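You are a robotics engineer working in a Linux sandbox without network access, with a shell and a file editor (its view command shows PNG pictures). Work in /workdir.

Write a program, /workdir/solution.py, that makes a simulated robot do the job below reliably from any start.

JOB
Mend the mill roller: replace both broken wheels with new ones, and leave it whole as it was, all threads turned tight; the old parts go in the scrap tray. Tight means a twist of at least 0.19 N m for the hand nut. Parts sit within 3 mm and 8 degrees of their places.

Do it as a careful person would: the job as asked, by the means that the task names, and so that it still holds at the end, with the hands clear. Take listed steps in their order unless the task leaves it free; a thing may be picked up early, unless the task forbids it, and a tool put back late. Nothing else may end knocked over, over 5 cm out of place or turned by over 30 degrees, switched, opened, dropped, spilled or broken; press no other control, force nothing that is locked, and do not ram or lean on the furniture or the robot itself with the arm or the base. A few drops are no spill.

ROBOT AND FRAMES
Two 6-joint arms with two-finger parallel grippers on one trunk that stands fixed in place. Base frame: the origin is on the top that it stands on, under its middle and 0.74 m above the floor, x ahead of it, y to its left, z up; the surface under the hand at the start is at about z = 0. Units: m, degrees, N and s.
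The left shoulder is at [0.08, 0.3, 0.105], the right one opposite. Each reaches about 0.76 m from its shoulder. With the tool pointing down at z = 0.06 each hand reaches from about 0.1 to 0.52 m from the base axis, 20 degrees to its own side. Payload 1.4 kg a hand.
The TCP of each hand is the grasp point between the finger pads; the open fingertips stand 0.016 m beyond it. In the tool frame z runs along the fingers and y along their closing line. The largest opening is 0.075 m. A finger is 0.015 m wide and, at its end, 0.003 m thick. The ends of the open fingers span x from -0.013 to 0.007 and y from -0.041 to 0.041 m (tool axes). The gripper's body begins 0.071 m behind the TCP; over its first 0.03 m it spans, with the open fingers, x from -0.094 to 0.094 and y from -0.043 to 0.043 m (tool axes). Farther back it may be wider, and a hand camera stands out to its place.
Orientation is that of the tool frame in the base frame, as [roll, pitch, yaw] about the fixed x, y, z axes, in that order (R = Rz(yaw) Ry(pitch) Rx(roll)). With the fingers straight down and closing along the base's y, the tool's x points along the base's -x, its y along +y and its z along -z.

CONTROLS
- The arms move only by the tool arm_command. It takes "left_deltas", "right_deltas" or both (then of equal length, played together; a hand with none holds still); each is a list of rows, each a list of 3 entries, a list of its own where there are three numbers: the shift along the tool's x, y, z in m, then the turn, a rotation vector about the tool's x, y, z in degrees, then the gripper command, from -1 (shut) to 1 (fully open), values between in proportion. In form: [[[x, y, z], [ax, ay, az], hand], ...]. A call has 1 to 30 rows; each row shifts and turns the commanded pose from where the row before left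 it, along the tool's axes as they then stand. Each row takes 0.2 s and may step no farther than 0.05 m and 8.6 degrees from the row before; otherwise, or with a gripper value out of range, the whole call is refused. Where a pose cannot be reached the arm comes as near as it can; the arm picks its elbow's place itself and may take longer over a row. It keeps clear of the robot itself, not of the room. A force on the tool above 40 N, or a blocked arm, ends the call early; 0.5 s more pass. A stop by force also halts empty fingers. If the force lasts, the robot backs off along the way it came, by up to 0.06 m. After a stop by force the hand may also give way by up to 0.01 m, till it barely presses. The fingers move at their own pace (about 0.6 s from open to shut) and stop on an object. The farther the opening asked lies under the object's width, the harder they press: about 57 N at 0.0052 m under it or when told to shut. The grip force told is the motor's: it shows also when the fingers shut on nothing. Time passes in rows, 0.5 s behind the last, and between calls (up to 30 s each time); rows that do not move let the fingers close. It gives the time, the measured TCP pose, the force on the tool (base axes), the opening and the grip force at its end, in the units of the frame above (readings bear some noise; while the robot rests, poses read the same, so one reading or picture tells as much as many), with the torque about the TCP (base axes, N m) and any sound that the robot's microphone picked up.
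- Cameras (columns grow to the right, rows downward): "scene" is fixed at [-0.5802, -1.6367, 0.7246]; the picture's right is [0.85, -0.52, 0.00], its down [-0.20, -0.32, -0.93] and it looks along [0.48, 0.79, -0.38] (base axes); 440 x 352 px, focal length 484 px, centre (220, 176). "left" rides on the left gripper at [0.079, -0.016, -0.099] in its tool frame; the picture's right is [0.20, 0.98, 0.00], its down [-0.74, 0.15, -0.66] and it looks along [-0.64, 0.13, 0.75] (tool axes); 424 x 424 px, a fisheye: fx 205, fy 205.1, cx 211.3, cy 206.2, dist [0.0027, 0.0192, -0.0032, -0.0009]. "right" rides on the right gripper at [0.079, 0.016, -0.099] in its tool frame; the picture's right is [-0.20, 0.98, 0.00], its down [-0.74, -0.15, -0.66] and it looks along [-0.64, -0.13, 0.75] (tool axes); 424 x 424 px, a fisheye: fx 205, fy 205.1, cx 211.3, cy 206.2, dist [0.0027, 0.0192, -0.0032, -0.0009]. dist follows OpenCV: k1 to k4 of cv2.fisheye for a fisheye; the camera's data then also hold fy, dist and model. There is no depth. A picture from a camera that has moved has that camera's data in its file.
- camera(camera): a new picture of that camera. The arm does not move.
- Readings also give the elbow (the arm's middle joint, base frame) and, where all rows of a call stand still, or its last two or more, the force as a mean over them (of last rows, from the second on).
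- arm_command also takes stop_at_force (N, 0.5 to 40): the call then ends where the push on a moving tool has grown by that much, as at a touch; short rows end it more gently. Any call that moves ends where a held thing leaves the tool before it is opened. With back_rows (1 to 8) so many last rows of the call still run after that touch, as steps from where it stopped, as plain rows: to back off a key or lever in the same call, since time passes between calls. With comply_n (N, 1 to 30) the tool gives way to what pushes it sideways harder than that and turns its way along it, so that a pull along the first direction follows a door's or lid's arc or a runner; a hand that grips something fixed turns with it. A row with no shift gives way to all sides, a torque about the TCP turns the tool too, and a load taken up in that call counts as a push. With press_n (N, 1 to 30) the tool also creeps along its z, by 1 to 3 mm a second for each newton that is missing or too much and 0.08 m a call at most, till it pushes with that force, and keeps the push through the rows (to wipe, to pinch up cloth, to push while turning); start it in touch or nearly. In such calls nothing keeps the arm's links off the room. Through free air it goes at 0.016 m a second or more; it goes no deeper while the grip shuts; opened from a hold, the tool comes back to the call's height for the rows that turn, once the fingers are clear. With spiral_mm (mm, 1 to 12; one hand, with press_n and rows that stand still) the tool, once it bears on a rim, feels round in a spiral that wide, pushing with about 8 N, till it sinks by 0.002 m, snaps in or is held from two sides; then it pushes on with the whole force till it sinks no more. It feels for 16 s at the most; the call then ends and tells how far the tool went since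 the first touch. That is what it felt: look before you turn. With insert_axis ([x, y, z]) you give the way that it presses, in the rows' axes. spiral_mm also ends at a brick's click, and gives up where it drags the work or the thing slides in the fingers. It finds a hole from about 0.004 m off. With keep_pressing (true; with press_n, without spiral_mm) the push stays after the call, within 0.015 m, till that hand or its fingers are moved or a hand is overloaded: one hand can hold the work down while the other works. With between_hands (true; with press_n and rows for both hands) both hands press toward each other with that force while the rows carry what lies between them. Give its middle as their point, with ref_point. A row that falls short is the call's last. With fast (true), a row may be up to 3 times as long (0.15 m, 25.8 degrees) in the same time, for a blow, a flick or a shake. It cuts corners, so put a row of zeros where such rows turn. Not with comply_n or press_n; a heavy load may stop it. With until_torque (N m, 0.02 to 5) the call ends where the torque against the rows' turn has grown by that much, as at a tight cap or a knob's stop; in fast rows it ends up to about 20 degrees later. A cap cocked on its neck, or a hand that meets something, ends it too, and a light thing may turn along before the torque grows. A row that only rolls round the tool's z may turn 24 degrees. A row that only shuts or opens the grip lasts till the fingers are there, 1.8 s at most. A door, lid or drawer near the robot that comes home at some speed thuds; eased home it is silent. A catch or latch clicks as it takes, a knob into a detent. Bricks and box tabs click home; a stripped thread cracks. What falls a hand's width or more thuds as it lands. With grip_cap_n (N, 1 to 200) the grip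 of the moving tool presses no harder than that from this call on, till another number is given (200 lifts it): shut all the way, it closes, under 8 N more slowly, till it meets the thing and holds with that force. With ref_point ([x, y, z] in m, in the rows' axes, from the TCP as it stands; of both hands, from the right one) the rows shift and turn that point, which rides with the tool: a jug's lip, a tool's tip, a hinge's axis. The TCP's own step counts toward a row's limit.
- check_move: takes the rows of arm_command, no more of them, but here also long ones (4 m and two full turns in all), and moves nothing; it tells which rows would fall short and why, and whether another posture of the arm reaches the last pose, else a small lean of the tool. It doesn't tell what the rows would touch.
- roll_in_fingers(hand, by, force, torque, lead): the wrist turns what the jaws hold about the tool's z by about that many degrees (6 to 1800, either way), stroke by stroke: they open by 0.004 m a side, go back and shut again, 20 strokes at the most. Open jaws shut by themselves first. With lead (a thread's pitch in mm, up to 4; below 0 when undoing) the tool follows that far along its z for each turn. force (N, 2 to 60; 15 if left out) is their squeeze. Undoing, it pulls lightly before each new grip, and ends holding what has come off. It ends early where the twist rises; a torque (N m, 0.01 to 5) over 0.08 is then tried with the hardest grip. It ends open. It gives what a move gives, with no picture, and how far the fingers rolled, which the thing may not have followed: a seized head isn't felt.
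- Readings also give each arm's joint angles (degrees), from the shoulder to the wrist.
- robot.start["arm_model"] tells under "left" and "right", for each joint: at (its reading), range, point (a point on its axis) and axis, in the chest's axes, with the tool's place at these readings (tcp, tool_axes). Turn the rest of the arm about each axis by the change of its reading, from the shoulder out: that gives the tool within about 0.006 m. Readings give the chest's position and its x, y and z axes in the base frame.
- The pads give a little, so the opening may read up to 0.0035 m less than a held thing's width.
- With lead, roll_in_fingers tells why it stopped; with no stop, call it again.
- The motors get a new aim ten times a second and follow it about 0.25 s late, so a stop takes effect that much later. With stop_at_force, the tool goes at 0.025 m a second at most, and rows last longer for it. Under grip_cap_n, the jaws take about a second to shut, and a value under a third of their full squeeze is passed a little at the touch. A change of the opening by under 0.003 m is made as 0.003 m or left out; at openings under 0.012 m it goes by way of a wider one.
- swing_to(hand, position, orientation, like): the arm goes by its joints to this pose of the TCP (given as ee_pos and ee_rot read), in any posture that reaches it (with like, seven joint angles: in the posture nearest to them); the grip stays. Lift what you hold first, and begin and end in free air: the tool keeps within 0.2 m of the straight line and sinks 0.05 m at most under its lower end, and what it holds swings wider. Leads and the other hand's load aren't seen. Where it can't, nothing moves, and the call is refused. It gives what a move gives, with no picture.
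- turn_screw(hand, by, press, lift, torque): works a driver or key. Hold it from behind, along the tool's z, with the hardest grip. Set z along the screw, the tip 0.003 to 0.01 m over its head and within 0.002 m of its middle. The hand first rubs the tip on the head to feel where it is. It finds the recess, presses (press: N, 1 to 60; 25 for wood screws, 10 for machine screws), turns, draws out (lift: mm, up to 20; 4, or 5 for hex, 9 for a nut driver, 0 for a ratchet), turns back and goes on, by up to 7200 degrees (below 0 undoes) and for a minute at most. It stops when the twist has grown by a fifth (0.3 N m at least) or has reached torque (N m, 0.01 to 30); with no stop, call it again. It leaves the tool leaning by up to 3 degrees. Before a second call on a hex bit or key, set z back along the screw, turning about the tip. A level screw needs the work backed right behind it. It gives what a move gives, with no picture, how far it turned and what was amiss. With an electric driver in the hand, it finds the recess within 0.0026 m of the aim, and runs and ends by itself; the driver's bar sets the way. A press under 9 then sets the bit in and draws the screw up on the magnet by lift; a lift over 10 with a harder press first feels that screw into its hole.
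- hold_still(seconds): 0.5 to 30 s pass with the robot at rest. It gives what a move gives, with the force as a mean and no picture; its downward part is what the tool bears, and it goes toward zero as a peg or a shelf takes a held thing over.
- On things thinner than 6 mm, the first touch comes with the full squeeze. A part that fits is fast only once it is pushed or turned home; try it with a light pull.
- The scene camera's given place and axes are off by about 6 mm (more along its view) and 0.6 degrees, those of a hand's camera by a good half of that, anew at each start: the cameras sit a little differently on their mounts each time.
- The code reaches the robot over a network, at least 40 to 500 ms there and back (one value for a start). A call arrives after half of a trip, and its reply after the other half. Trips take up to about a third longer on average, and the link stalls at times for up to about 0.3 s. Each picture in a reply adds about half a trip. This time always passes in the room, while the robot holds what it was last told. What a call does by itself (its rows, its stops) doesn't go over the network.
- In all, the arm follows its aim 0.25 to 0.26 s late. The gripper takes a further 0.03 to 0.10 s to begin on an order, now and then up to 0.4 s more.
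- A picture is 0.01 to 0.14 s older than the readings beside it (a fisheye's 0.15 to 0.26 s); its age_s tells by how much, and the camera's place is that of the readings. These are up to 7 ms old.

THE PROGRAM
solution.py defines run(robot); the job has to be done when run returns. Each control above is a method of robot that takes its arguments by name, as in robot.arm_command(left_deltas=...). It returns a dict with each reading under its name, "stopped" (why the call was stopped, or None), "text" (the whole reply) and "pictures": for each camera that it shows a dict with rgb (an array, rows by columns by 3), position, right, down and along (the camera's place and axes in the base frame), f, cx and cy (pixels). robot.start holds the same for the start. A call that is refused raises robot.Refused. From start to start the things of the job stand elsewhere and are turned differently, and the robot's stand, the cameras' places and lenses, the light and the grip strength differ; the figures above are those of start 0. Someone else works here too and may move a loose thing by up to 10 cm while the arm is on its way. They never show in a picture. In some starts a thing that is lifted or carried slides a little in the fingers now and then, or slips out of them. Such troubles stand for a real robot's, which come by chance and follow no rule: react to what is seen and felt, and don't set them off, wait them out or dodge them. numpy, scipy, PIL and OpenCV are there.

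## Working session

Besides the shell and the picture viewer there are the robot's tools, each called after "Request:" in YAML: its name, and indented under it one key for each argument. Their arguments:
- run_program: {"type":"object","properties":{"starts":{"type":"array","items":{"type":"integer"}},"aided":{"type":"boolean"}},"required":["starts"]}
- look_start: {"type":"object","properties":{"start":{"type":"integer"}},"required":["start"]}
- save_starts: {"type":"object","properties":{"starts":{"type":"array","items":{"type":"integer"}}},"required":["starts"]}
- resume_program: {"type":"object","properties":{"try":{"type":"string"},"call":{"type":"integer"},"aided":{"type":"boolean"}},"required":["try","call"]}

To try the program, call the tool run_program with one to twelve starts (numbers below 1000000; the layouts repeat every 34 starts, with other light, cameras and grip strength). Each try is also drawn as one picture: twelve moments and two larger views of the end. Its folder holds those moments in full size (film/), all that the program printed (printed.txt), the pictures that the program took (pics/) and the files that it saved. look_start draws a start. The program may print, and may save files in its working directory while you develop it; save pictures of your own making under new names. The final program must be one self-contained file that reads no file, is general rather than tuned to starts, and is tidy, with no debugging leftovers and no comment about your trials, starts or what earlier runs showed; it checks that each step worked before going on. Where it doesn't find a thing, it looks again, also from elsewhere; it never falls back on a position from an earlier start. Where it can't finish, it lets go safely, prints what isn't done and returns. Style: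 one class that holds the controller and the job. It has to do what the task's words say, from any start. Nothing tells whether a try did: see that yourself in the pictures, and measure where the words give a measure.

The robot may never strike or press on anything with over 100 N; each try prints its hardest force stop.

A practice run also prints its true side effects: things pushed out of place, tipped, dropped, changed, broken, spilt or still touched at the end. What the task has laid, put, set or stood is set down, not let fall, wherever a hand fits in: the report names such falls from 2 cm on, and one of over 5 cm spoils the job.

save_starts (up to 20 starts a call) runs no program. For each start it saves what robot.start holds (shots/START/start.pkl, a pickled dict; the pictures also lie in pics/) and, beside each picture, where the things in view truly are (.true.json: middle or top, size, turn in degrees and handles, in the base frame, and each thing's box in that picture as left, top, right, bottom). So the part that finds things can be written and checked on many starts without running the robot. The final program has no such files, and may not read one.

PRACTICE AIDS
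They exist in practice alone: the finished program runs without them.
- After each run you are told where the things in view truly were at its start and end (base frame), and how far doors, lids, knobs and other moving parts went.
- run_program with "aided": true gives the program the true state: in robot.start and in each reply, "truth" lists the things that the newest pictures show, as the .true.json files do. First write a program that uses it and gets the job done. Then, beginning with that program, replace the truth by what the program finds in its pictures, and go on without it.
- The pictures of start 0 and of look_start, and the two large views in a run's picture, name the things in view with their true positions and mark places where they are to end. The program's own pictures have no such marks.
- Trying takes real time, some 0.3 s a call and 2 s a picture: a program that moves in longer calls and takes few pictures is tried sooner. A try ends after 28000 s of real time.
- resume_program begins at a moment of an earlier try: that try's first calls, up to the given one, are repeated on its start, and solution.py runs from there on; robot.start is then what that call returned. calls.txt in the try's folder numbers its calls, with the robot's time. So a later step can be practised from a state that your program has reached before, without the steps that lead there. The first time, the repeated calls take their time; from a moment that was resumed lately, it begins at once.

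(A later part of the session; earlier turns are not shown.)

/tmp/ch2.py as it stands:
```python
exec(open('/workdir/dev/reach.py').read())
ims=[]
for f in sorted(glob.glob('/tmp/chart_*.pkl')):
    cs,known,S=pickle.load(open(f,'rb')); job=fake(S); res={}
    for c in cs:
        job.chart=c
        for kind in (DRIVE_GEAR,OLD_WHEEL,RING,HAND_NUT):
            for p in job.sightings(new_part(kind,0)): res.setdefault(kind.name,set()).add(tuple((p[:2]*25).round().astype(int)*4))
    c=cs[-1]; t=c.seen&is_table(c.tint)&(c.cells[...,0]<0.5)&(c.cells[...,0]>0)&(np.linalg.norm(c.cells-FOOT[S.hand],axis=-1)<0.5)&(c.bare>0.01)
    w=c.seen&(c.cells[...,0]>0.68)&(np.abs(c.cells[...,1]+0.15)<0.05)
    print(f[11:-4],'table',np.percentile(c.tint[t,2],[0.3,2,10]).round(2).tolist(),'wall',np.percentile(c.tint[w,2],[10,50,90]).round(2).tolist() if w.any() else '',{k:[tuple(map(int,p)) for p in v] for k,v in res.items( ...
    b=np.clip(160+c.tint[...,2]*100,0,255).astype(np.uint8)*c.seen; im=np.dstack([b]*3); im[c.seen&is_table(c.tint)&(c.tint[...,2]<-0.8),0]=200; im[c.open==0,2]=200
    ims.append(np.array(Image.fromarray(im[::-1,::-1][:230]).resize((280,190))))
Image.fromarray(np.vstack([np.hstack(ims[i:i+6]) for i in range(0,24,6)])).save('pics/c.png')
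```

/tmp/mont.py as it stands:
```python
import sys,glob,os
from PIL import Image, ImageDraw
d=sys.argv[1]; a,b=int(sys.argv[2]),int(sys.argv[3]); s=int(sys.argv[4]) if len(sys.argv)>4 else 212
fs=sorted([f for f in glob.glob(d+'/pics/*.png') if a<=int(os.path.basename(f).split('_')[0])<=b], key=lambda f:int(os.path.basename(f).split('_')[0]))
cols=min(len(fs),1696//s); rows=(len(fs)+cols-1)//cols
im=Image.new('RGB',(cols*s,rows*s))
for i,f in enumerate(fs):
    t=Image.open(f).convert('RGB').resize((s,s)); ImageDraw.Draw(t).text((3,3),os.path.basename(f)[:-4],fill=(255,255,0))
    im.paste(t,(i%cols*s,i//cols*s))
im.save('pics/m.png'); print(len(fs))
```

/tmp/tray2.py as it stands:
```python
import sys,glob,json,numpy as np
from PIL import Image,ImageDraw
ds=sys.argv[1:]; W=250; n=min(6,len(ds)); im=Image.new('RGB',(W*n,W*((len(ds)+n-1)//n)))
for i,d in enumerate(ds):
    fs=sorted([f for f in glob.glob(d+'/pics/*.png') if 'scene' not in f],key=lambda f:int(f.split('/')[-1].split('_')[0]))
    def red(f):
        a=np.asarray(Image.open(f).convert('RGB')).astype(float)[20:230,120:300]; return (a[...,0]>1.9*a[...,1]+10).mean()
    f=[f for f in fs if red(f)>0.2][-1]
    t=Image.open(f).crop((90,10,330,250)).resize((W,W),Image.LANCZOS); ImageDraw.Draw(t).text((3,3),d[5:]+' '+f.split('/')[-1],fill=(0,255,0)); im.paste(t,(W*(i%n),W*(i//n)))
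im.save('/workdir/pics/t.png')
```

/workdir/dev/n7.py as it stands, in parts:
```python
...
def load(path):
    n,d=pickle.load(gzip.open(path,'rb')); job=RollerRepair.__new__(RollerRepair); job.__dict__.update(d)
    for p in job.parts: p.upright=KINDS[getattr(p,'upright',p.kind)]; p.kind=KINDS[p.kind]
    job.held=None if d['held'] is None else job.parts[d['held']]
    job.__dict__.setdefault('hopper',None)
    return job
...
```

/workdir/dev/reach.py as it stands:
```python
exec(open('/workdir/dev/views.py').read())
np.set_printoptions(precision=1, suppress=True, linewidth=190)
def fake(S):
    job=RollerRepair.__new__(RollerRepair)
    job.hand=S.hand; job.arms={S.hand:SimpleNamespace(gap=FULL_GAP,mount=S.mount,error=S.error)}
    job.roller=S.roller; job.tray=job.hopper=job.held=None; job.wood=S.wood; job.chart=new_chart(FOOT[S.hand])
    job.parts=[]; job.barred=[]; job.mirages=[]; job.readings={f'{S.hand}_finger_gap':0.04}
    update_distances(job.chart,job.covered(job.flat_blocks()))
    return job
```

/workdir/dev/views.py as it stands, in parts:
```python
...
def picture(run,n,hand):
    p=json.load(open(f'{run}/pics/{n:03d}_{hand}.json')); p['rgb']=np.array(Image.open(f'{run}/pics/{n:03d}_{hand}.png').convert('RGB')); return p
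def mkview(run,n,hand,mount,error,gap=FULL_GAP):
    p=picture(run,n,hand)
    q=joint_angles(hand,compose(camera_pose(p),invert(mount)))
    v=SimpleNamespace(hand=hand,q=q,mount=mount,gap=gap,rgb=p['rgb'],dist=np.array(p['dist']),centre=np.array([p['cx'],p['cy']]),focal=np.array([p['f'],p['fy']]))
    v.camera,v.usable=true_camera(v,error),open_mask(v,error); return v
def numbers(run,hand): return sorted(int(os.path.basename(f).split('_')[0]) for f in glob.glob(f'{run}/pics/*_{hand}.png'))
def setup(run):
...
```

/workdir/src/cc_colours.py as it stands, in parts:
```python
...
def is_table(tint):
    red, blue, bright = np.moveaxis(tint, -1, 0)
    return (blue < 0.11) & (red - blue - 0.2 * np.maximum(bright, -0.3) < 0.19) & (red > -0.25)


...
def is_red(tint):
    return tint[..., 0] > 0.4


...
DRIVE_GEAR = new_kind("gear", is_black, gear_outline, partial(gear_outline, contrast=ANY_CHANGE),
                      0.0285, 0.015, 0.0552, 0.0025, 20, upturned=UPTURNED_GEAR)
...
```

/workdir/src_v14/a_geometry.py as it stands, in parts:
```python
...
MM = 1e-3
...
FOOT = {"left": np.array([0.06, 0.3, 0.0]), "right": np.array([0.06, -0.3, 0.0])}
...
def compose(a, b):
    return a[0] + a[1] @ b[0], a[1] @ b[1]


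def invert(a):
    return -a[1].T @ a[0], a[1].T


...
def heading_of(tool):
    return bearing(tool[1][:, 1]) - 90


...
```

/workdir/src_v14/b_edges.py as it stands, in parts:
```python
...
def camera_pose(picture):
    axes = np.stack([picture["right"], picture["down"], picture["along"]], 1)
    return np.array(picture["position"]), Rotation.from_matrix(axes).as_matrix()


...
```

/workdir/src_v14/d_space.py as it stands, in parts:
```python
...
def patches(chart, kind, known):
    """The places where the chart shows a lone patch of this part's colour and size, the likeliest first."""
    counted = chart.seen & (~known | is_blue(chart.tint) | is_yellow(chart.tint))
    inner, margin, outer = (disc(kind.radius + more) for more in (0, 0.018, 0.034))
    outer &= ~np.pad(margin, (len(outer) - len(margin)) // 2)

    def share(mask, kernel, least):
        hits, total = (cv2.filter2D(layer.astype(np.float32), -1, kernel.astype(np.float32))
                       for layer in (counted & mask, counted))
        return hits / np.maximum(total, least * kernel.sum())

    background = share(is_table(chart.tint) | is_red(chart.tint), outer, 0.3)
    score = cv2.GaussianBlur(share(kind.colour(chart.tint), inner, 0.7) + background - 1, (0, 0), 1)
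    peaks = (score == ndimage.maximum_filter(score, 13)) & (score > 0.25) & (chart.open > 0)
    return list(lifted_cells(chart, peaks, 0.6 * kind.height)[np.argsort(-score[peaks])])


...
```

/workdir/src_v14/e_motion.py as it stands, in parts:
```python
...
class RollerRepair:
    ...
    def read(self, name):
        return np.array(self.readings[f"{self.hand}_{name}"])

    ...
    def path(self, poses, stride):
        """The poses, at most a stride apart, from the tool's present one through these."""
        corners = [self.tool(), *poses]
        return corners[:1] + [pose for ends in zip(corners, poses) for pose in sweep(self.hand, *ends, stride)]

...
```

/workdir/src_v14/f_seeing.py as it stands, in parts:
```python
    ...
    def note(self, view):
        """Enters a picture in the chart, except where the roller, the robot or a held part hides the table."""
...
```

View /workdir/pics/c.png

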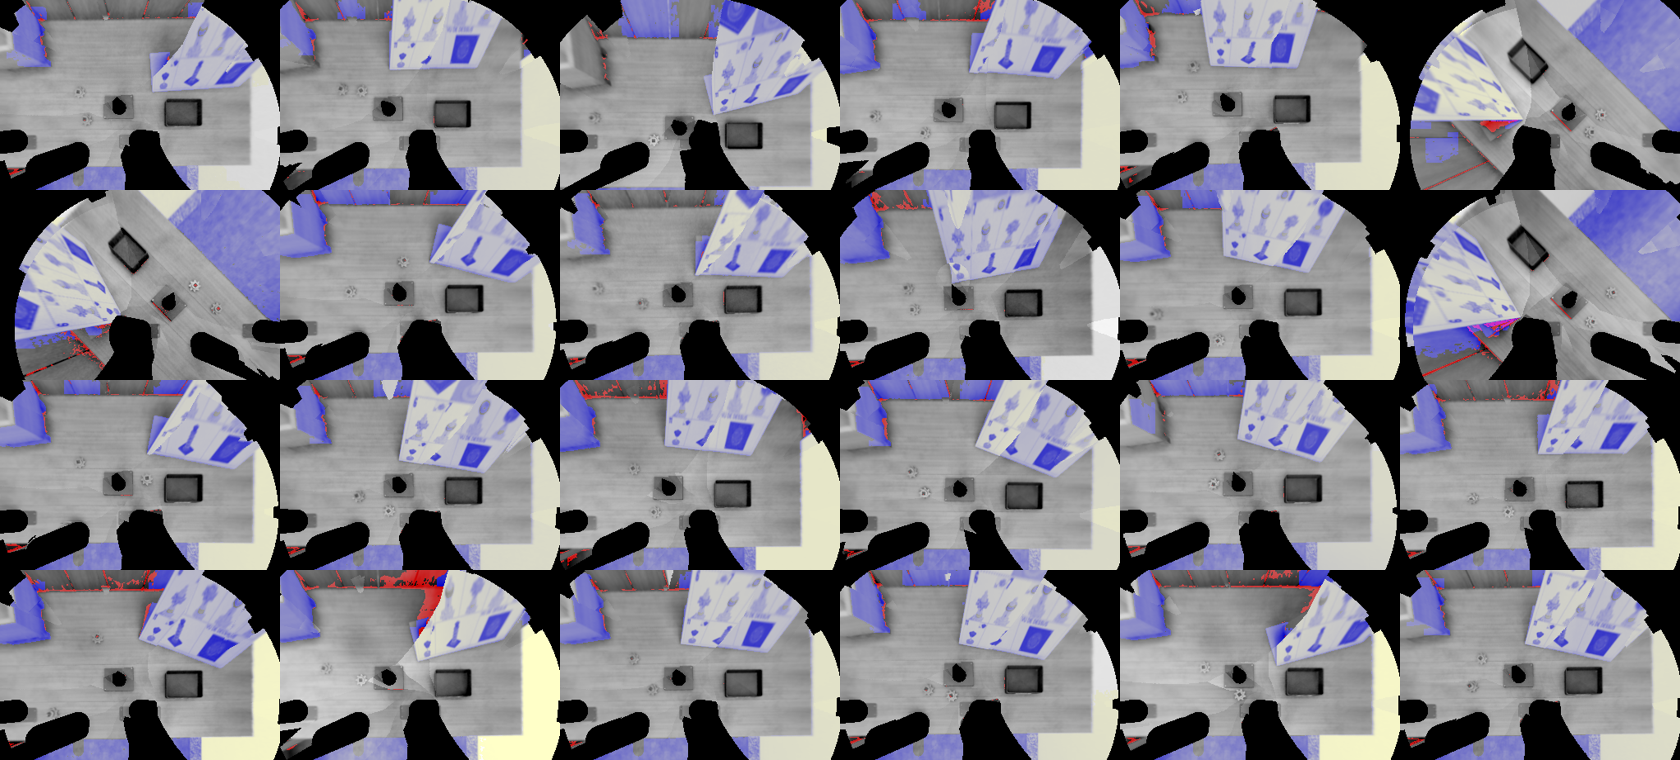

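```bash
cd /workdir && python3 - <<'E'
f='src/d_space.py'; s=open(f).read()
a='''    background = share(is_table(chart.tint) | is_red(chart.tint), outer, 0.3)
'''
b='''    # In deep shade, as at the foot of a wall, wood passes for black.
    shaded = (chart.tint[..., 2] < -0.45) & (kind.colour is is_black)
    background = share(is_table(chart.tint) & ~shaded | is_red(chart.tint), outer, 0.3)
'''
assert a in s; open(f,'w').write(s.replace(a,b))
E
python3 /tmp/ch2.py | sed -E 's/ table.*\{/ {/' | grep -v '{}'
cat > /tmp/ch3.py <<'E'
exec(open('/workdir/dev/reach.py').read())
old={}; exec(''.join(open(f).read() for f in sorted(glob.glob('/workdir/src_v14/*.py'))),old)
for run in sys.argv[1:]:
    cs,known,S=pickle.load(open(f'/tmp/chart_{os.path.basename(run)}.pkl','rb')); job=fake(S); job.chart=cs[-1]
    seq=[]
    for n in numbers(run,S.hand)[20:]:
        v=mkview(run,n,S.hand,S.mount,S.error,0.045); t=compose(v.camera,invert(S.mount))[0]
        if np.linalg.norm((t-S.roller[0])[:2])<0.03 and t[2]<0.183: continue
        job.note(v); seq.append((n,old['patches'](job.chart,old['DRIVE_GEAR'],known),patches(job.chart,DRIVE_GEAR,known)))
    allp=[p for _,a,_ in seq for p in a if p[0]<0.5 and p[0]>0.14 and np.linalg.norm(p-FOOT[S.hand])<0.48]
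    g=max(allp,key=lambda p:sum(np.linalg.norm(p-q)<0.015 for q in allp)); has=lambda ps:any(np.linalg.norm(g-q)<0.02 for q in ps)
    print(run[5:],(g[:2]/MM).round(),'old',sum(has(a) for _,a,_ in seq),'new',sum(has(b) for _,_,b in seq),'lost',[n for n,a,b in seq if has(a) and not has(b)])
E
(python3 /tmp/ch3.py runs/092_* & python3 /tmp/ch3.py runs/093_*; wait)
```

```text
092_start102012 {'gear': [(12, -40)]}
092_start102017 {'broken wheel': [(-32, -12)]}
092_start102021 {'gear': [(8, -40), (-8, 28)]}
092_start102025 {'gear': [(-8, 28)]}
093_start102000 {'broken wheel': [(-8, 24)]}
093_start102003 {'gear': [(-8, 28)]}
093_start102011 {'broken wheel': [(-8, 28)]}
093_start102016 {'gear': [(12, -40)]}
093_start102000 [175.  13.] old 18 new 18 lost []
093_start102003 [245.  25.] old 27 new 27 lost []
093_start102004 [ 239. -281.] old 16 new 16 lost []
093_start102006 [ 353. -128.] old 25 new 25 lost []
093_start102008 [303. -18.] old 18 new 18 lost []
093_start102009 [318. -86.] old 29 new 27 lost [478, 487]
093_start102011 [298. -63.] old 25 new 24 lost [450]
093_start102013 [296. -13.] old 49 new 49 lost []
093_start102015 [312. -84.] old 26 new 26 lost []
093_start102016 [206.  22.] old 22 new 22 lost []
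093_start102018 [ 363. -154.] old 28 new 28 lost []
093_start102019 [366. -76.] old 30 new 30 lost []
092_start102001 [ 333. -102.] old 30 new 30 lost []
092_start102005 [ 262. -308.] old 20 new 20 lost []
092_start102007 [ 318. -178.] old 30 new 30 lost []
092_start102010 [327. -67.] old 26 new 26 lost []
092_start102012 [ 260. -281.] old 22 new 22 lost []
092_start102014 [354. 134.] old 26 new 23 lost [268, 288, 293]
092_start102017 [353. 124.] old 27 new 27 lost []
092_start102021 [314. -82.] old 24 new 24 lost []
092_start102025 [ 358. -123.] old 26 new 26 lost []
092_start102028 [163. -29.] old 7 new 7 lost []
092_start102032 [287. -26.] old 24 new 24 lost []
092_start136002 [354. 132.] old 31 new 31 lost []
```

```bash
cd /workdir && cat > /tmp/l.py <<'E'
exec(open('/workdir/dev/reach.py').read())
run='runs/093_start102018'; S=setup(run)
for n in numbers(run,S.hand):
    p=picture(run,n,S.hand); t=compose(camera_pose(p),invert(S.mount))
    if np.linalg.norm((t[0]-S.roller[0])[:2])>0.04: print(n,(t[0]/MM).round(),round(heading_of(t)))
E
python3 /tmp/l.py | tr '\n' ';'; ls runs/093_start102018/pics | head; ls -d runs/*start*18 runs/*start52 2>/dev/null; ls dev | tr '\n' ' '
```

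```text
0 [ 399. -300.  131.] 0;31 [ 198. -284.  233.] 5;34 [ 183. -228.  255.] 31;36 [ 138. -187.  232.] 56;39 [   7. -149.  235.] -251;41 [ 103. -145.  234.] 74;46 [ 223. -287.  231.] 4;48 [ 202. -380.  234.] -31;51 [ 132. -444.  233.] -66;54 [ 337. -134.  239.] 30;230 [171. -62.  83.] 64;248 [ 367. -160.   81.] 53;262 [180.  33.  81.] 69;281 [ 194. -533.   93.] -76;287 [ 193. -536.   78.] -77;298 [388. -75.  82.] 33;317 [ 192. -464.   87.] -82;323 [ 194. -466.   78.] -83;327 [ 137. -206.   95.] -13;330 [ 134. -204.   54.] -5;336 [ 135. -202.   85.] 55;338 [ 137. -203.   54.] 55;346 [ 337. -251.   87.] 53;354 [ 332. -255.   84.] 18;356 [ 329. -256.   51.] 18;381 [386. -74.  81.] 33;384 [389. -68.  48.] 34;405 [267. -39.  97.] 52;408 [269. -34.  55.] 41;433 [180.  35.  82.] 69;435 [183.  37.  50.] 69;458 [ 366. -159.   81.] 54;460 [ 367. -160.   46.] 54;479 [172. -66.  79.] 64;481 [169. -64.  50.] 64;000_left.json
000_left.png
000_right.json
000_right.png
000_scene.json
000_scene.png
012_right.json
012_right.png
017_right.json
017_right.png
runs/018_start18
runs/022_start18
runs/024_start18
runs/033_start418
runs/085_start68018
runs/093_start102018
ba0.py ba1.py ba2.py ba3.py ba4.py ba5.py ba6.py base.py c1.py c2.py c3.py c4.py cal0.pkl cal12.pkl cal18.pkl cal25.pkl cal32.pkl cal41.pkl chv.py cmd.py draw.py drop.py e1.py e2.py e3.py ed.py edge.py exv.py feas.py fing.py fing2.py flip.py g1.py harness.py hd.py hv.py k1.py k2.py kin.py lag.py lean.py lg.py lib.py lint.py m1.py mont.py n1.py n2.py n3.py n4.pkl n4.py n5.pkl n5.py n7.py n7b.py n7c.py off.py oor.py p1.py p2.py p3.py r1.py r2.py r3.py reach.py rep.py s1.py s2.py s3.py s4.py s5.py s6.py s7.py s8.py selfc.pkl selfc2.pkl selffit.py selffit2.py selffit3.py selfx.pkl sh.py slide.py st.py t1.py t7.py t9.py tr.sh views.py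 vis.py vw.py w1.py w2.py w3.py x1.py x2.py x3.py x4.py x5.py x6.py x7.py y1.py z.py z1.py z2.py z3.py 
```

Request:
look_start:
  start: 102018

```text
time_s: 0.0
left_ee_pos: [0.3067, 0.2972, 0.1337]
left_ee_rot: [-179.7, 0.0, -179.7]
left_force: [0.6, -0.2, -0.5]
left_ft_torque: [0.02, 0.0, 0.02]
left_finger_gap: 0.0751
left_grasp_force: 0.0
left_joint angles: [0.3, 4.0, 0.0, 98.4, 77.5, 89.7, 0.6]
left_elbow: [0.0991, 0.2999, 0.3679]
right_ee_pos: [0.3987, -0.2996, 0.1309]
right_ee_rot: [-179.6, 0.2, 179.7]
right_force: [0.6, 0.3, -0.1]
right_ft_torque: [0.01, 0.0, -0.02]
right_finger_gap: 0.0751
right_grasp_force: 0.0
right_joint angles: [0.2, 24.9, 0.0, 72.8, 82.1, 90.4, 0.5]
right_elbow: [0.191, -0.3, 0.3449]
chest position: [-0.0, 0.0002, 0.105]
chest axes: [[1.0, 0.0, 0.0], [0.0, 1.0, 0.0], [0.0, 0.0, 1.0]]
pictures: runs/095_start102018/pics/000_scene.png, runs/095_start102018/pics/000_right.png, runs/095_start102018/pics/000_left.png
```

View /workdir/runs/095_start102018/pics/000_right.png

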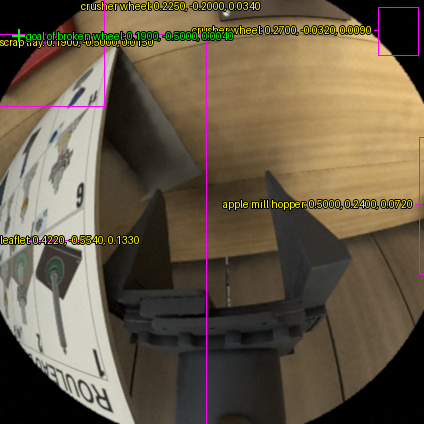

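```bash
cd /workdir && python3 /tmp/mont.py runs/093_start102018 0 31 280
```

```text
11
```

View /workdir/pics/m.png

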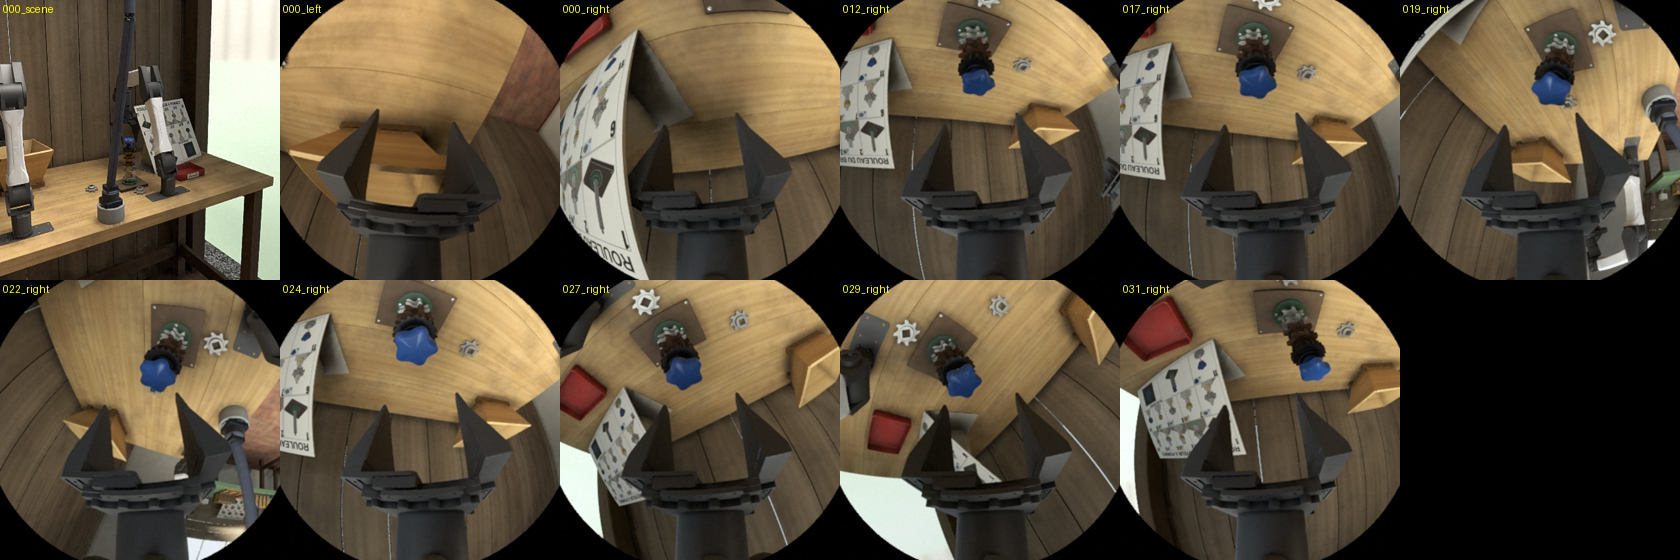

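```bash
cd /workdir && cat src/*.py > solution.py && python3 dev/lint.py solution.py && cp -r src src_v15 && cp solution.py final_v15.py; diff final_v14.py solution.py; rm -f /tmp/chart_*.pkl; python3 /tmp/tray2.py runs/093_start102003 runs/093_start102009 runs/093_start102019
```

```text
unused: ['__init__']
dups: []
unused in finger_outline {'eye'}
unused in upturned_wheel_outline {'eye'}
unused in broken_wheel_outline {'eye'}
1976 lines; long: []
[]
787,788c787,788
<         moving = [(55 + abs(aside) + lean, back + aside, lean)
<                   for back in (0, 180) for aside in around(60, 30) for lean in (5, 40)]
---
>         moving = [(60 + abs(aside) + abs(lean - 5), back + aside, lean)
>                   for back in (0, 180) for aside in around(60, 30) for lean in (-25, -15, -5, 5, 20, 40)]
949c949,951
<     background = share(is_table(chart.tint) | is_red(chart.tint), outer, 0.3)
---
>     # In deep shade, as at the foot of a wall, wood passes for black.
>     shaded = (chart.tint[..., 2] < -0.45) & (kind.colour is is_black)
>     background = share(is_table(chart.tint) & ~shaded | is_red(chart.tint), outer, 0.3)
```

View /workdir/pics/t.png

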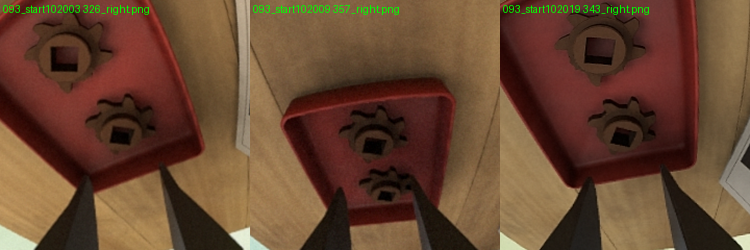

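Request:
run_program:
  starts: [102020,102022,102023,102024,102026,102027,102029,102030,102031,102033,136013,136018]

```text
start 102020: the program ran to its end; ended at 997 s after 570 calls; force stops 0; side effects: none; picture: runs/096_start102020/film.png
truly, at the start (base frame, m): crusher wheel middle [0.225, -0.2, 0.034], turned -90.0 degrees; crusher wheel middle [0.225, -0.2, 0.061], turned -90.0 degrees; crusher wheel middle [0.371, 0.017, 0.009], turned -169.0 degrees; broken wheel middle [0.225, -0.2, 0.088], turned -90.0 degrees; apple mill hopper middle [0.5, 0.24, 0.072], turned -82.0 degrees; leaflet middle [0.434, -0.521, 0.133], turned -79.0 degrees; scrap tray middle [0.19, -0.5, 0.015], turned -90.0 degrees
truly, at the end (base frame, m): crusher wheel middle [0.225, -0.2, 0.034], turned -90.0 degrees; crusher wheel middle [0.225, -0.2, 0.061], turned -90.0 degrees; crusher wheel middle [0.225, -0.2, 0.115], turned 180.0 degrees; crusher wheel middle [0.225, -0.2, 0.088], turned 0.0 degrees; drive gear middle [0.225, -0.2, 0.141], turned -89.0 degrees; hand nut middle [0.223, -0.201, 0.163], turned -65.0 degrees; scrap tray middle [0.19, -0.5, 0.015], turned -90.0 degrees; leaflet middle [0.434, -0.521, 0.133], turned -79.0 degrees
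The roller is mended.

start 102022: the program ran to its end; ended at 1046 s after 572 calls; force stops 0; side effects: none; picture: runs/096_start102022/film.png
truly, at the start (base frame, m): crusher wheel middle [0.225, -0.2, 0.034], turned -90.0 degrees; crusher wheel middle [0.225, -0.2, 0.061], turned -90.0 degrees; crusher wheel middle [0.092, -0.08, 0.009], turned 48.0 degrees; crusher wheel middle [0.321, -0.116, 0.009], turned 5.0 degrees; drive gear middle [0.225, -0.2, 0.141], turned -90.0 degrees; hand nut middle [0.223, -0.2, 0.163], turned -90.0 degrees; broken wheel middle [0.225, -0.2, 0.088], turned -90.0 degrees; broken wheel middle [0.225, -0.2, 0.115], turned -90.0 degrees; scrap top [0.19, -0.5, 0.004], turned -90.0 degrees; apple mill hopper middle [0.5, 0.24, 0.072], turned -82.0 degrees; leaflet middle [0.468, -0.483, 0.133], turned -75.0 degrees; scrap tray middle [0.19, -0.5, 0.015], turned -90.0 degrees
truly, at the end (base frame, m): crusher wheel middle [0.225, -0.2, 0.034], turned -90.0 degrees; crusher wheel middle [0.225, -0.2, 0.061], turned -90.0 degrees; crusher wheel middle [0.225, -0.2, 0.115], turned 0.0 degrees; crusher wheel middle [0.225, -0.2, 0.088], turned -1.0 degrees; drive gear middle [0.225, -0.2, 0.141], turned -89.0 degrees; hand nut middle [0.224, -0.199, 0.163], turned -132.0 degrees; broken wheel middle [0.193, -0.462, 0.013], turned 161.0 degrees; broken wheel middle [0.191, -0.532, 0.013], turned -164.0 degrees; scrap top [0.19, -0.5, 0.004], turned -90.0 degrees; scrap tray middle [0.19, -0.5, 0.015], turned -90.0 degrees; leaflet middle [0.468, -0.483, 0.133], turned -75.0 degrees; apple mill hopper middle [0.5, 0.24, 0.072], turned -82.0 degrees
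The roller is mended.

start 102023: the program ran to its end; ended at 1020 s after 557 calls; force stops 0; side effects: none; picture: runs/096_start102023/film.png
truly, at the start (base frame, m): crusher wheel middle [0.225, -0.2, 0.034], turned -90.0 degrees; crusher wheel middle [0.225, -0.2, 0.061], turned -90.0 degrees; crusher wheel middle [0.134, 0.075, 0.009], turned -143.0 degrees; crusher wheel middle [0.292, -0.055, 0.009], turned 37.0 degrees; drive gear middle [0.225, -0.2, 0.141], turned -90.0 degrees; hand nut middle [0.223, -0.2, 0.163], turned -88.0 degrees; broken wheel middle [0.225, -0.2, 0.088], turned -90.0 degrees; broken wheel middle [0.225, -0.2, 0.115], turned -90.0 degrees; leaflet middle [0.45, -0.42, 0.133], turned -109.0 degrees; apple mill hopper middle [0.5, 0.24, 0.072], turned -82.0 degrees; scrap tray middle [0.19, -0.5, 0.015], turned -90.0 degrees
truly, at the end (base frame, m): crusher wheel middle [0.225, -0.2, 0.034], turned -90.0 degrees; crusher wheel middle [0.225, -0.2, 0.061], turned -90.0 degrees; crusher wheel middle [0.225, -0.2, 0.088], turned -180.0 degrees; crusher wheel middle [0.225, -0.2, 0.115], turned -1.0 degrees; drive gear middle [0.225, -0.2, 0.141], turned -89.0 degrees; hand nut middle [0.225, -0.202, 0.163], turned 7.0 degrees; broken wheel middle [0.194, -0.537, 0.013], turned 152.0 degrees; broken wheel middle [0.187, -0.467, 0.013], turned 150.0 degrees; scrap top [0.19, -0.5, 0.004], turned -90.0 degrees; leaflet middle [0.45, -0.42, 0.133], turned -109.0 degrees; scrap tray middle [0.19, -0.5, 0.015], turned -90.0 degrees
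Trying again: the new wheel is not seen where it was
The roller is mended.

start 102024: the program ran to its end; ended at 1032 s after 590 calls; force stops 0; side effects: none; picture: runs/096_start102024/film.png
truly, at the start (base frame, m): crusher wheel middle [0.225, -0.15, 0.034], turned -90.0 degrees; spacer middle [0.225, -0.15, 0.048], turned -90.0 degrees; crusher wheel middle [0.225, -0.15, 0.061], turned -90.0 degrees; spacer middle [0.225, -0.15, 0.075], turned -90.0 degrees; spacer middle [0.225, -0.15, 0.101], turned -90.0 degrees; crusher wheel middle [0.242, 0.063, 0.009], turned -17.0 degrees; spacer middle [0.225, -0.15, 0.128], turned -90.0 degrees; drive gear middle [0.225, -0.15, 0.141], turned -90.0 degrees; hand nut middle [0.223, -0.15, 0.163], turned -90.0 degrees; broken wheel middle [0.225, -0.15, 0.088], turned -90.0 degrees; broken wheel middle [0.225, -0.15, 0.115], turned -90.0 degrees; scrap top [0.19, -0.45, 0.004], turned -90.0 degrees; leaflet middle [0.421, -0.439, 0.133], turned -100.0 degrees; apple mill hopper middle [0.5, 0.29, 0.072], turned -82.0 degrees; scrap tray middle [0.19, -0.45, 0.015], turned -90.0 degrees
truly, at the end (base frame, m): crusher wheel middle [0.225, -0.15, 0.034], turned -89.0 degrees; spacer middle [0.225, -0.15, 0.048], turned -89.0 degrees; crusher wheel middle [0.225, -0.15, 0.061], turned -89.0 degrees; spacer middle [0.225, -0.15, 0.075], turned -89.0 degrees; crusher wheel middle [0.225, -0.15, 0.088], turned -180.0 degrees; spacer middle [0.225, -0.15, 0.101], turned -91.0 degrees; crusher wheel middle [0.225, -0.15, 0.115], turned 0.0 degrees; spacer middle [0.225, -0.15, 0.128], turned -90.0 degrees; drive gear middle [0.225, -0.15, 0.141], turned -90.0 degrees; hand nut middle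 [0.224, -0.149, 0.163], turned -132.0 degrees; broken wheel middle [0.191, -0.485, 0.013], turned 132.0 degrees; broken wheel middle [0.195, -0.413, 0.013], turned 158.0 degrees; scrap tray middle [0.19, -0.45, 0.015], turned -90.0 degrees; leaflet middle [0.421, -0.439, 0.133], turned -100.0 degrees; apple mill hopper middle [0.5, 0.29, 0.072], turned -82.0 degrees
Trying again: the spacer is not seen where it was
The roller is mended.

start 102026: the program ran to its end; ended at 1123 s after 548 calls; force stops 0; side effects: none; picture: runs/096_start102026/film.png
truly, at the start (base frame, m): crusher wheel middle [0.225, -0.2, 0.034], turned -90.0 degrees; spacer middle [0.225, -0.2, 0.048], turned -90.0 degrees; crusher wheel middle [0.225, -0.2, 0.061], turned -90.0 degrees; spacer middle [0.225, -0.2, 0.075], turned -90.0 degrees; crusher wheel middle [0.152, 0.166, 0.009], turned 4.0 degrees; spacer middle [0.225, -0.2, 0.101], turned -90.0 degrees; spacer middle [0.225, -0.2, 0.128], turned -90.0 degrees; drive gear middle [0.225, -0.2, 0.141], turned -90.0 degrees; hand nut middle [0.223, -0.2, 0.163], turned -90.0 degrees; broken wheel middle [0.225, -0.2, 0.088], turned -90.0 degrees; broken wheel middle [0.225, -0.2, 0.115], turned -90.0 degrees; scrap top [0.19, -0.5, 0.004], turned -90.0 degrees; leaflet middle [0.49, -0.318, 0.133], turned -92.0 degrees; apple mill hopper middle [0.5, 0.24, 0.072], turned -82.0 degrees; scrap tray middle [0.19, -0.5, 0.015], turned -90.0 degrees
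truly, at the end (base frame, m): crusher wheel middle [0.225, -0.2, 0.034], turned -90.0 degrees; spacer middle [0.225, -0.2, 0.048], turned -90.0 degrees; crusher wheel middle [0.225, -0.2, 0.061], turned -90.0 degrees; spacer middle [0.225, -0.2, 0.075], turned -90.0 degrees; crusher wheel middle [0.225, -0.2, 0.088], turned -90.0 degrees; spacer middle [0.225, -0.2, 0.101], turned -90.0 degrees; crusher wheel middle [0.225, -0.2, 0.115], turned 0.0 degrees; spacer middle [0.225, -0.2, 0.128], turned -90.0 degrees; drive gear middle [0.225, -0.2, 0.141], turned -89.0 degrees; hand nut middle [0.224, -0.202, 0.163], turned -26.0 degrees; broken wheel middle [0.191, -0.465, 0.013], turned 157.0 degrees; broken wheel middle [0.191, -0.536, 0.013], turned 163.0 degrees; scrap top [0.19, -0.5, 0.004], turned -90.0 degrees; leaflet middle [0.49, -0.318, 0.133], turned -92.0 degrees; scrap tray middle [0.19, -0.5, 0.015], turned -90.0 degrees; apple mill hopper middle [0.5, 0.24, 0.072], turned -82.0 degrees
The roller is mended.

start 102027: the program ran to its end; ended at 1041 s after 585 calls; force stops 0; side effects: none; picture: runs/096_start102027/film.png
truly, at the start (base frame, m): crusher wheel middle [0.347, 0.052, 0.009], turned -173.0 degrees; apple mill hopper middle [0.5, 0.29, 0.072], turned -82.0 degrees; leaflet middle [0.506, -0.4, 0.133], turned -85.0 degrees; scrap tray middle [0.19, -0.45, 0.015], turned -90.0 degrees
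truly, at the end (base frame, m): crusher wheel middle [0.225, -0.15, 0.034], turned -90.0 degrees; crusher wheel middle [0.225, -0.15, 0.061], turned -90.0 degrees; crusher wheel middle [0.225, -0.15, 0.088], turned -180.0 degrees; crusher wheel middle [0.225, -0.15, 0.115], turned -180.0 degrees; drive gear middle [0.225, -0.15, 0.141], turned -89.0 degrees; hand nut middle [0.223, -0.15, 0.163], turned -97.0 degrees; scrap tray middle [0.19, -0.45, 0.015], turned -90.0 degrees; leaflet middle [0.506, -0.4, 0.133], turned -85.0 degrees; apple mill hopper middle [0.5, 0.29, 0.072], turned -82.0 degrees
The roller is mended.

start 102029: the program ran to its end; ended at 1112 s after 578 calls; force stops 0; side effects: none; picture: runs/096_start102029/film.png
truly, at the start (base frame, m): crusher wheel middle [0.225, -0.2, 0.034], turned -90.0 degrees; crusher wheel middle [0.225, -0.2, 0.061], turned -90.0 degrees; crusher wheel middle [0.146, 0.021, 0.009], turned -130.0 degrees; crusher wheel middle [0.407, -0.015, 0.009], turned -122.0 degrees; drive gear middle [0.225, -0.2, 0.141], turned -90.0 degrees; hand nut middle [0.223, -0.2, 0.163], turned -90.0 degrees; broken wheel middle [0.225, -0.2, 0.088], turned -90.0 degrees; broken wheel middle [0.225, -0.2, 0.115], turned -90.0 degrees; scrap top [0.19, -0.5, 0.004], turned -90.0 degrees; leaflet middle [0.419, -0.384, 0.133], turned -105.0 degrees; apple mill hopper middle [0.5, 0.24, 0.072], turned -82.0 degrees; scrap tray middle [0.19, -0.5, 0.015], turned -90.0 degrees
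truly, at the end (base frame, m): crusher wheel middle [0.225, -0.2, 0.034], turned -90.0 degrees; crusher wheel middle [0.225, -0.2, 0.061], turned -90.0 degrees; crusher wheel middle [0.225, -0.2, 0.088], turned -180.0 degrees; crusher wheel middle [0.225, -0.2, 0.115], turned -90.0 degrees; drive gear middle [0.225, -0.2, 0.141], turned -89.0 degrees; hand nut middle [0.223, -0.2, 0.163], turned -78.0 degrees; broken wheel middle [0.192, -0.539, 0.013], turned 149.0 degrees; broken wheel middle [0.193, -0.467, 0.013], turned 145.0 degrees; scrap top [0.19, -0.5, 0.004], turned -90.0 degrees; leaflet middle [0.419, -0.384, 0.133], turned -105.0 degrees; scrap tray middle [0.19, -0.5, 0.015], turned -90.0 degrees; apple mill hopper middle [0.5, 0.24, 0.072], turned -82.0 degrees
The roller is mended.

start 102030: the program ran to its end; ended at 947 s after 492 calls; force stops 0; side effects: none; picture: runs/096_start102030/film.png
truly, at the start (base frame, m): crusher wheel middle [0.225, -0.15, 0.034], turned -90.0 degrees; crusher wheel middle [0.225, -0.15, 0.061], turned -90.0 degrees; crusher wheel middle [0.369, -0.048, 0.009], turned 70.0 degrees; crusher wheel middle [0.11, 0.112, 0.009], turned 4.0 degrees; drive gear middle [0.225, -0.15, 0.141], turned -90.0 degrees; hand nut middle [0.223, -0.15, 0.163], turned -90.0 degrees; broken wheel middle [0.225, -0.15, 0.088], turned -90.0 degrees; broken wheel middle [0.225, -0.15, 0.115], turned -90.0 degrees; scrap top [0.19, -0.45, 0.004], turned -90.0 degrees; apple mill hopper middle [0.5, 0.29, 0.072], turned -82.0 degrees; leaflet middle [0.428, -0.529, 0.133], turned -83.0 degrees; scrap tray middle [0.19, -0.45, 0.015], turned -90.0 degrees
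truly, at the end (base frame, m): crusher wheel middle [0.225, -0.15, 0.034], turned -90.0 degrees; crusher wheel middle [0.225, -0.15, 0.061], turned -90.0 degrees; crusher wheel middle [0.225, -0.15, 0.115], turned 89.0 degrees; crusher wheel middle [0.225, -0.15, 0.088], turned -90.0 degrees; drive gear middle [0.225, -0.15, 0.141], turned -89.0 degrees; hand nut middle [0.223, -0.15, 0.163], turned -78.0 degrees; scrap tray middle [0.19, -0.45, 0.015], turned -90.0 degrees; apple mill hopper middle [0.5, 0.29, 0.072], turned -82.0 degrees
Trying again: the new wheel is not seen where it was
The roller is mended.

start 102031: the program ran to its end; ended at 1178 s after 578 calls; force stops 0; side effects: none; picture: runs/096_start102031/film.png
truly, at the start (base frame, m): crusher wheel middle [0.225, -0.2, 0.034], turned -90.0 degrees; crusher wheel middle [0.225, -0.2, 0.061], turned -90.0 degrees; crusher wheel middle [0.23, -0.049, 0.009], turned 36.0 degrees; crusher wheel middle [0.425, -0.025, 0.009], turned 129.0 degrees; drive gear middle [0.225, -0.2, 0.141], turned -90.0 degrees; hand nut middle [0.223, -0.2, 0.163], turned -90.0 degrees; broken wheel middle [0.225, -0.2, 0.088], turned -90.0 degrees; broken wheel middle [0.225, -0.2, 0.115], turned -90.0 degrees; scrap top [0.19, -0.5, 0.004], turned -90.0 degrees; apple mill hopper middle [0.5, 0.24, 0.072], turned -82.0 degrees; scrap tray middle [0.19, -0.5, 0.015], turned -90.0 degrees; leaflet middle [0.426, -0.543, 0.133], turned -95.0 degrees
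truly, at the end (base frame, m): crusher wheel middle [0.225, -0.2, 0.034], turned -90.0 degrees; crusher wheel middle [0.225, -0.2, 0.061], turned -90.0 degrees; crusher wheel middle [0.225, -0.2, 0.088], turned 0.0 degrees; crusher wheel middle [0.225, -0.2, 0.115], turned 90.0 degrees; drive gear middle [0.225, -0.2, 0.141], turned -89.0 degrees; hand nut middle [0.225, -0.202, 0.163], turned 8.0 degrees; scrap tray middle [0.19, -0.5, 0.015], turned -90.0 degrees; apple mill hopper middle [0.5, 0.24, 0.072], turned -82.0 degrees; leaflet middle [0.426, -0.543, 0.133], turned -95.0 degrees
The roller is mended.

start 102033: the program ran to its end; ended at 1029 s after 550 calls; force stops 0; side effects: none; picture: runs/096_start102033/film.png
truly, at the start (base frame, m): crusher wheel middle [0.225, -0.2, 0.034], turned -90.0 degrees; crusher wheel middle [0.225, -0.2, 0.061], turned -90.0 degrees; crusher wheel middle [0.306, -0.077, 0.009], turned 44.0 degrees; crusher wheel middle [0.166, 0.012, 0.009], turned 48.0 degrees; drive gear middle [0.225, -0.2, 0.141], turned -90.0 degrees; hand nut middle [0.223, -0.2, 0.163], turned -90.0 degrees; broken wheel middle [0.225, -0.2, 0.088], turned -90.0 degrees; broken wheel middle [0.225, -0.2, 0.115], turned -90.0 degrees; scrap top [0.19, -0.5, 0.004], turned -90.0 degrees; leaflet middle [0.446, -0.448, 0.133], turned -89.0 degrees; apple mill hopper middle [0.5, 0.24, 0.072], turned -82.0 degrees; scrap tray middle [0.19, -0.5, 0.015], turned -90.0 degrees
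truly, at the end (base frame, m): crusher wheel middle [0.225, -0.2, 0.034], turned -90.0 degrees; crusher wheel middle [0.225, -0.2, 0.061], turned -90.0 degrees; crusher wheel middle [0.225, -0.2, 0.115], turned 89.0 degrees; crusher wheel middle [0.225, -0.2, 0.088], turned 0.0 degrees; drive gear middle [0.225, -0.2, 0.141], turned -90.0 degrees; hand nut middle [0.223, -0.201, 0.163], turned -65.0 degrees; leaflet middle [0.446, -0.448, 0.133], turned -89.0 degrees; scrap tray middle [0.19, -0.5, 0.015], turned -90.0 degrees; apple mill hopper middle [0.5, 0.24, 0.072], turned -82.0 degrees
The roller is mended.

start 136013: the program ran to its end; ended at 952 s after 504 calls; force stops 0; side effects: none; picture: runs/096_start136013/film.png
truly, at the start (base frame, m): crusher wheel middle [0.225, -0.15, 0.034], turned -90.0 degrees; crusher wheel middle [0.225, -0.15, 0.061], turned -90.0 degrees; crusher wheel middle [0.218, -0.016, 0.009], turned 90.0 degrees; spacer middle [0.225, -0.15, 0.101], turned -90.0 degrees; crusher wheel middle [0.275, 0.156, 0.009], turned 74.0 degrees; drive gear middle [0.225, -0.15, 0.141], turned -90.0 degrees; hand nut middle [0.223, -0.15, 0.163], turned -90.0 degrees; broken wheel middle [0.225, -0.15, 0.088], turned -90.0 degrees; broken wheel middle [0.225, -0.15, 0.115], turned -90.0 degrees; scrap top [0.19, -0.45, 0.004], turned -90.0 degrees; apple mill hopper middle [0.5, 0.29, 0.072], turned -82.0 degrees; leaflet middle [0.447, -0.473, 0.133], turned -76.0 degrees; scrap tray middle [0.19, -0.45, 0.015], turned -90.0 degrees
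truly, at the end (base frame, m): crusher wheel middle [0.225, -0.15, 0.034], turned -90.0 degrees; crusher wheel middle [0.225, -0.15, 0.061], turned -90.0 degrees; crusher wheel middle [0.225, -0.15, 0.115], turned 90.0 degrees; crusher wheel middle [0.225, -0.15, 0.088], turned 90.0 degrees; drive gear middle [0.225, -0.15, 0.141], turned -89.0 degrees; hand nut middle [0.224, -0.149, 0.163], turned -143.0 degrees; broken wheel middle [0.195, -0.414, 0.013], turned 154.0 degrees; broken wheel middle [0.196, -0.484, 0.013], turned 156.0 degrees; scrap top [0.19, -0.45, 0.004], turned -90.0 degrees; scrap tray middle [0.19, -0.45, 0.015], turned -90.0 degrees; apple mill hopper middle [0.5, 0.29, 0.072], turned -82.0 degrees; leaflet middle [0.447, -0.473, 0.133], turned -76.0 degrees
Trying again: the spacer is not seen where it was
The roller is mended.

start 136018: the program ran to its end; ended at 965 s after 547 calls; force stops 0; side effects: none; picture: runs/096_start136018/film.png
truly, at the start (base frame, m): crusher wheel middle [0.225, -0.2, 0.034], turned -90.0 degrees; crusher wheel middle [0.225, -0.2, 0.061], turned -90.0 degrees; crusher wheel middle [0.134, -0.204, 0.009], turned -57.0 degrees; crusher wheel middle [0.27, -0.032, 0.009], turned 5.0 degrees; drive gear middle [0.225, -0.2, 0.141], turned -90.0 degrees; hand nut middle [0.223, -0.2, 0.163], turned -90.0 degrees; broken wheel middle [0.225, -0.2, 0.088], turned -90.0 degrees; broken wheel middle [0.225, -0.2, 0.115], turned -90.0 degrees; apple mill hopper middle [0.5, 0.24, 0.072], turned -82.0 degrees; leaflet middle [0.422, -0.556, 0.133], turned -75.0 degrees; scrap tray middle [0.19, -0.5, 0.015], turned -90.0 degrees
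truly, at the end (base frame, m): crusher wheel middle [0.225, -0.2, 0.034], turned -90.0 degrees; crusher wheel middle [0.225, -0.2, 0.061], turned -90.0 degrees; crusher wheel middle [0.225, -0.2, 0.088], turned 1.0 degrees; crusher wheel middle [0.225, -0.2, 0.115], turned 0.0 degrees; drive gear middle [0.225, -0.2, 0.141], turned -89.0 degrees; hand nut middle [0.223, -0.199, 0.163], turned -110.0 degrees; scrap tray middle [0.19, -0.5, 0.015], turned -90.0 degrees; apple mill hopper middle [0.5, 0.24, 0.072], turned -82.0 degrees; leaflet middle [0.422, -0.556, 0.133], turned -75.0 degrees
The roller is mended.
```

```bash
cd /workdir && python3 /tmp/tray2.py runs/096_start102020 runs/096_start102027 runs/096_start102030 runs/096_start102031 runs/096_start102033 runs/096_start136018; cmp solution.py runs/096_start102020/solution.py && echo "same file as tried"; grep -nE "^class |^import|^from|print\(|open\(|pickle|truth" solution.py
```

```text
same file as tried
7:import heapq
8:import math
9:from functools import partial
10:from types import SimpleNamespace
12:import cv2
13:import numpy as np
14:from scipy import ndimage
15:from scipy.spatial.transform import Rotation
1075:class RollerRepair:
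1954:                print(f"Trying again: {trouble}")
1956:                print(f"Giving up: {trouble}")
1971:        print(f"Not done: {', '.join(left)}." if left else "The roller is mended.")
```

View /workdir/pics/t.png

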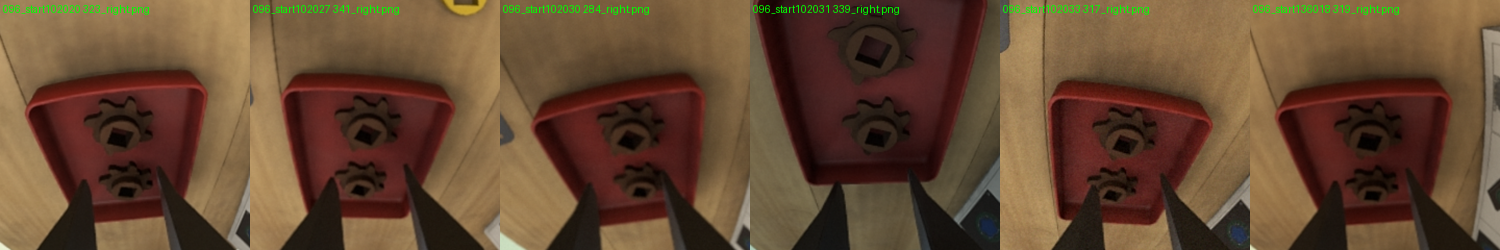

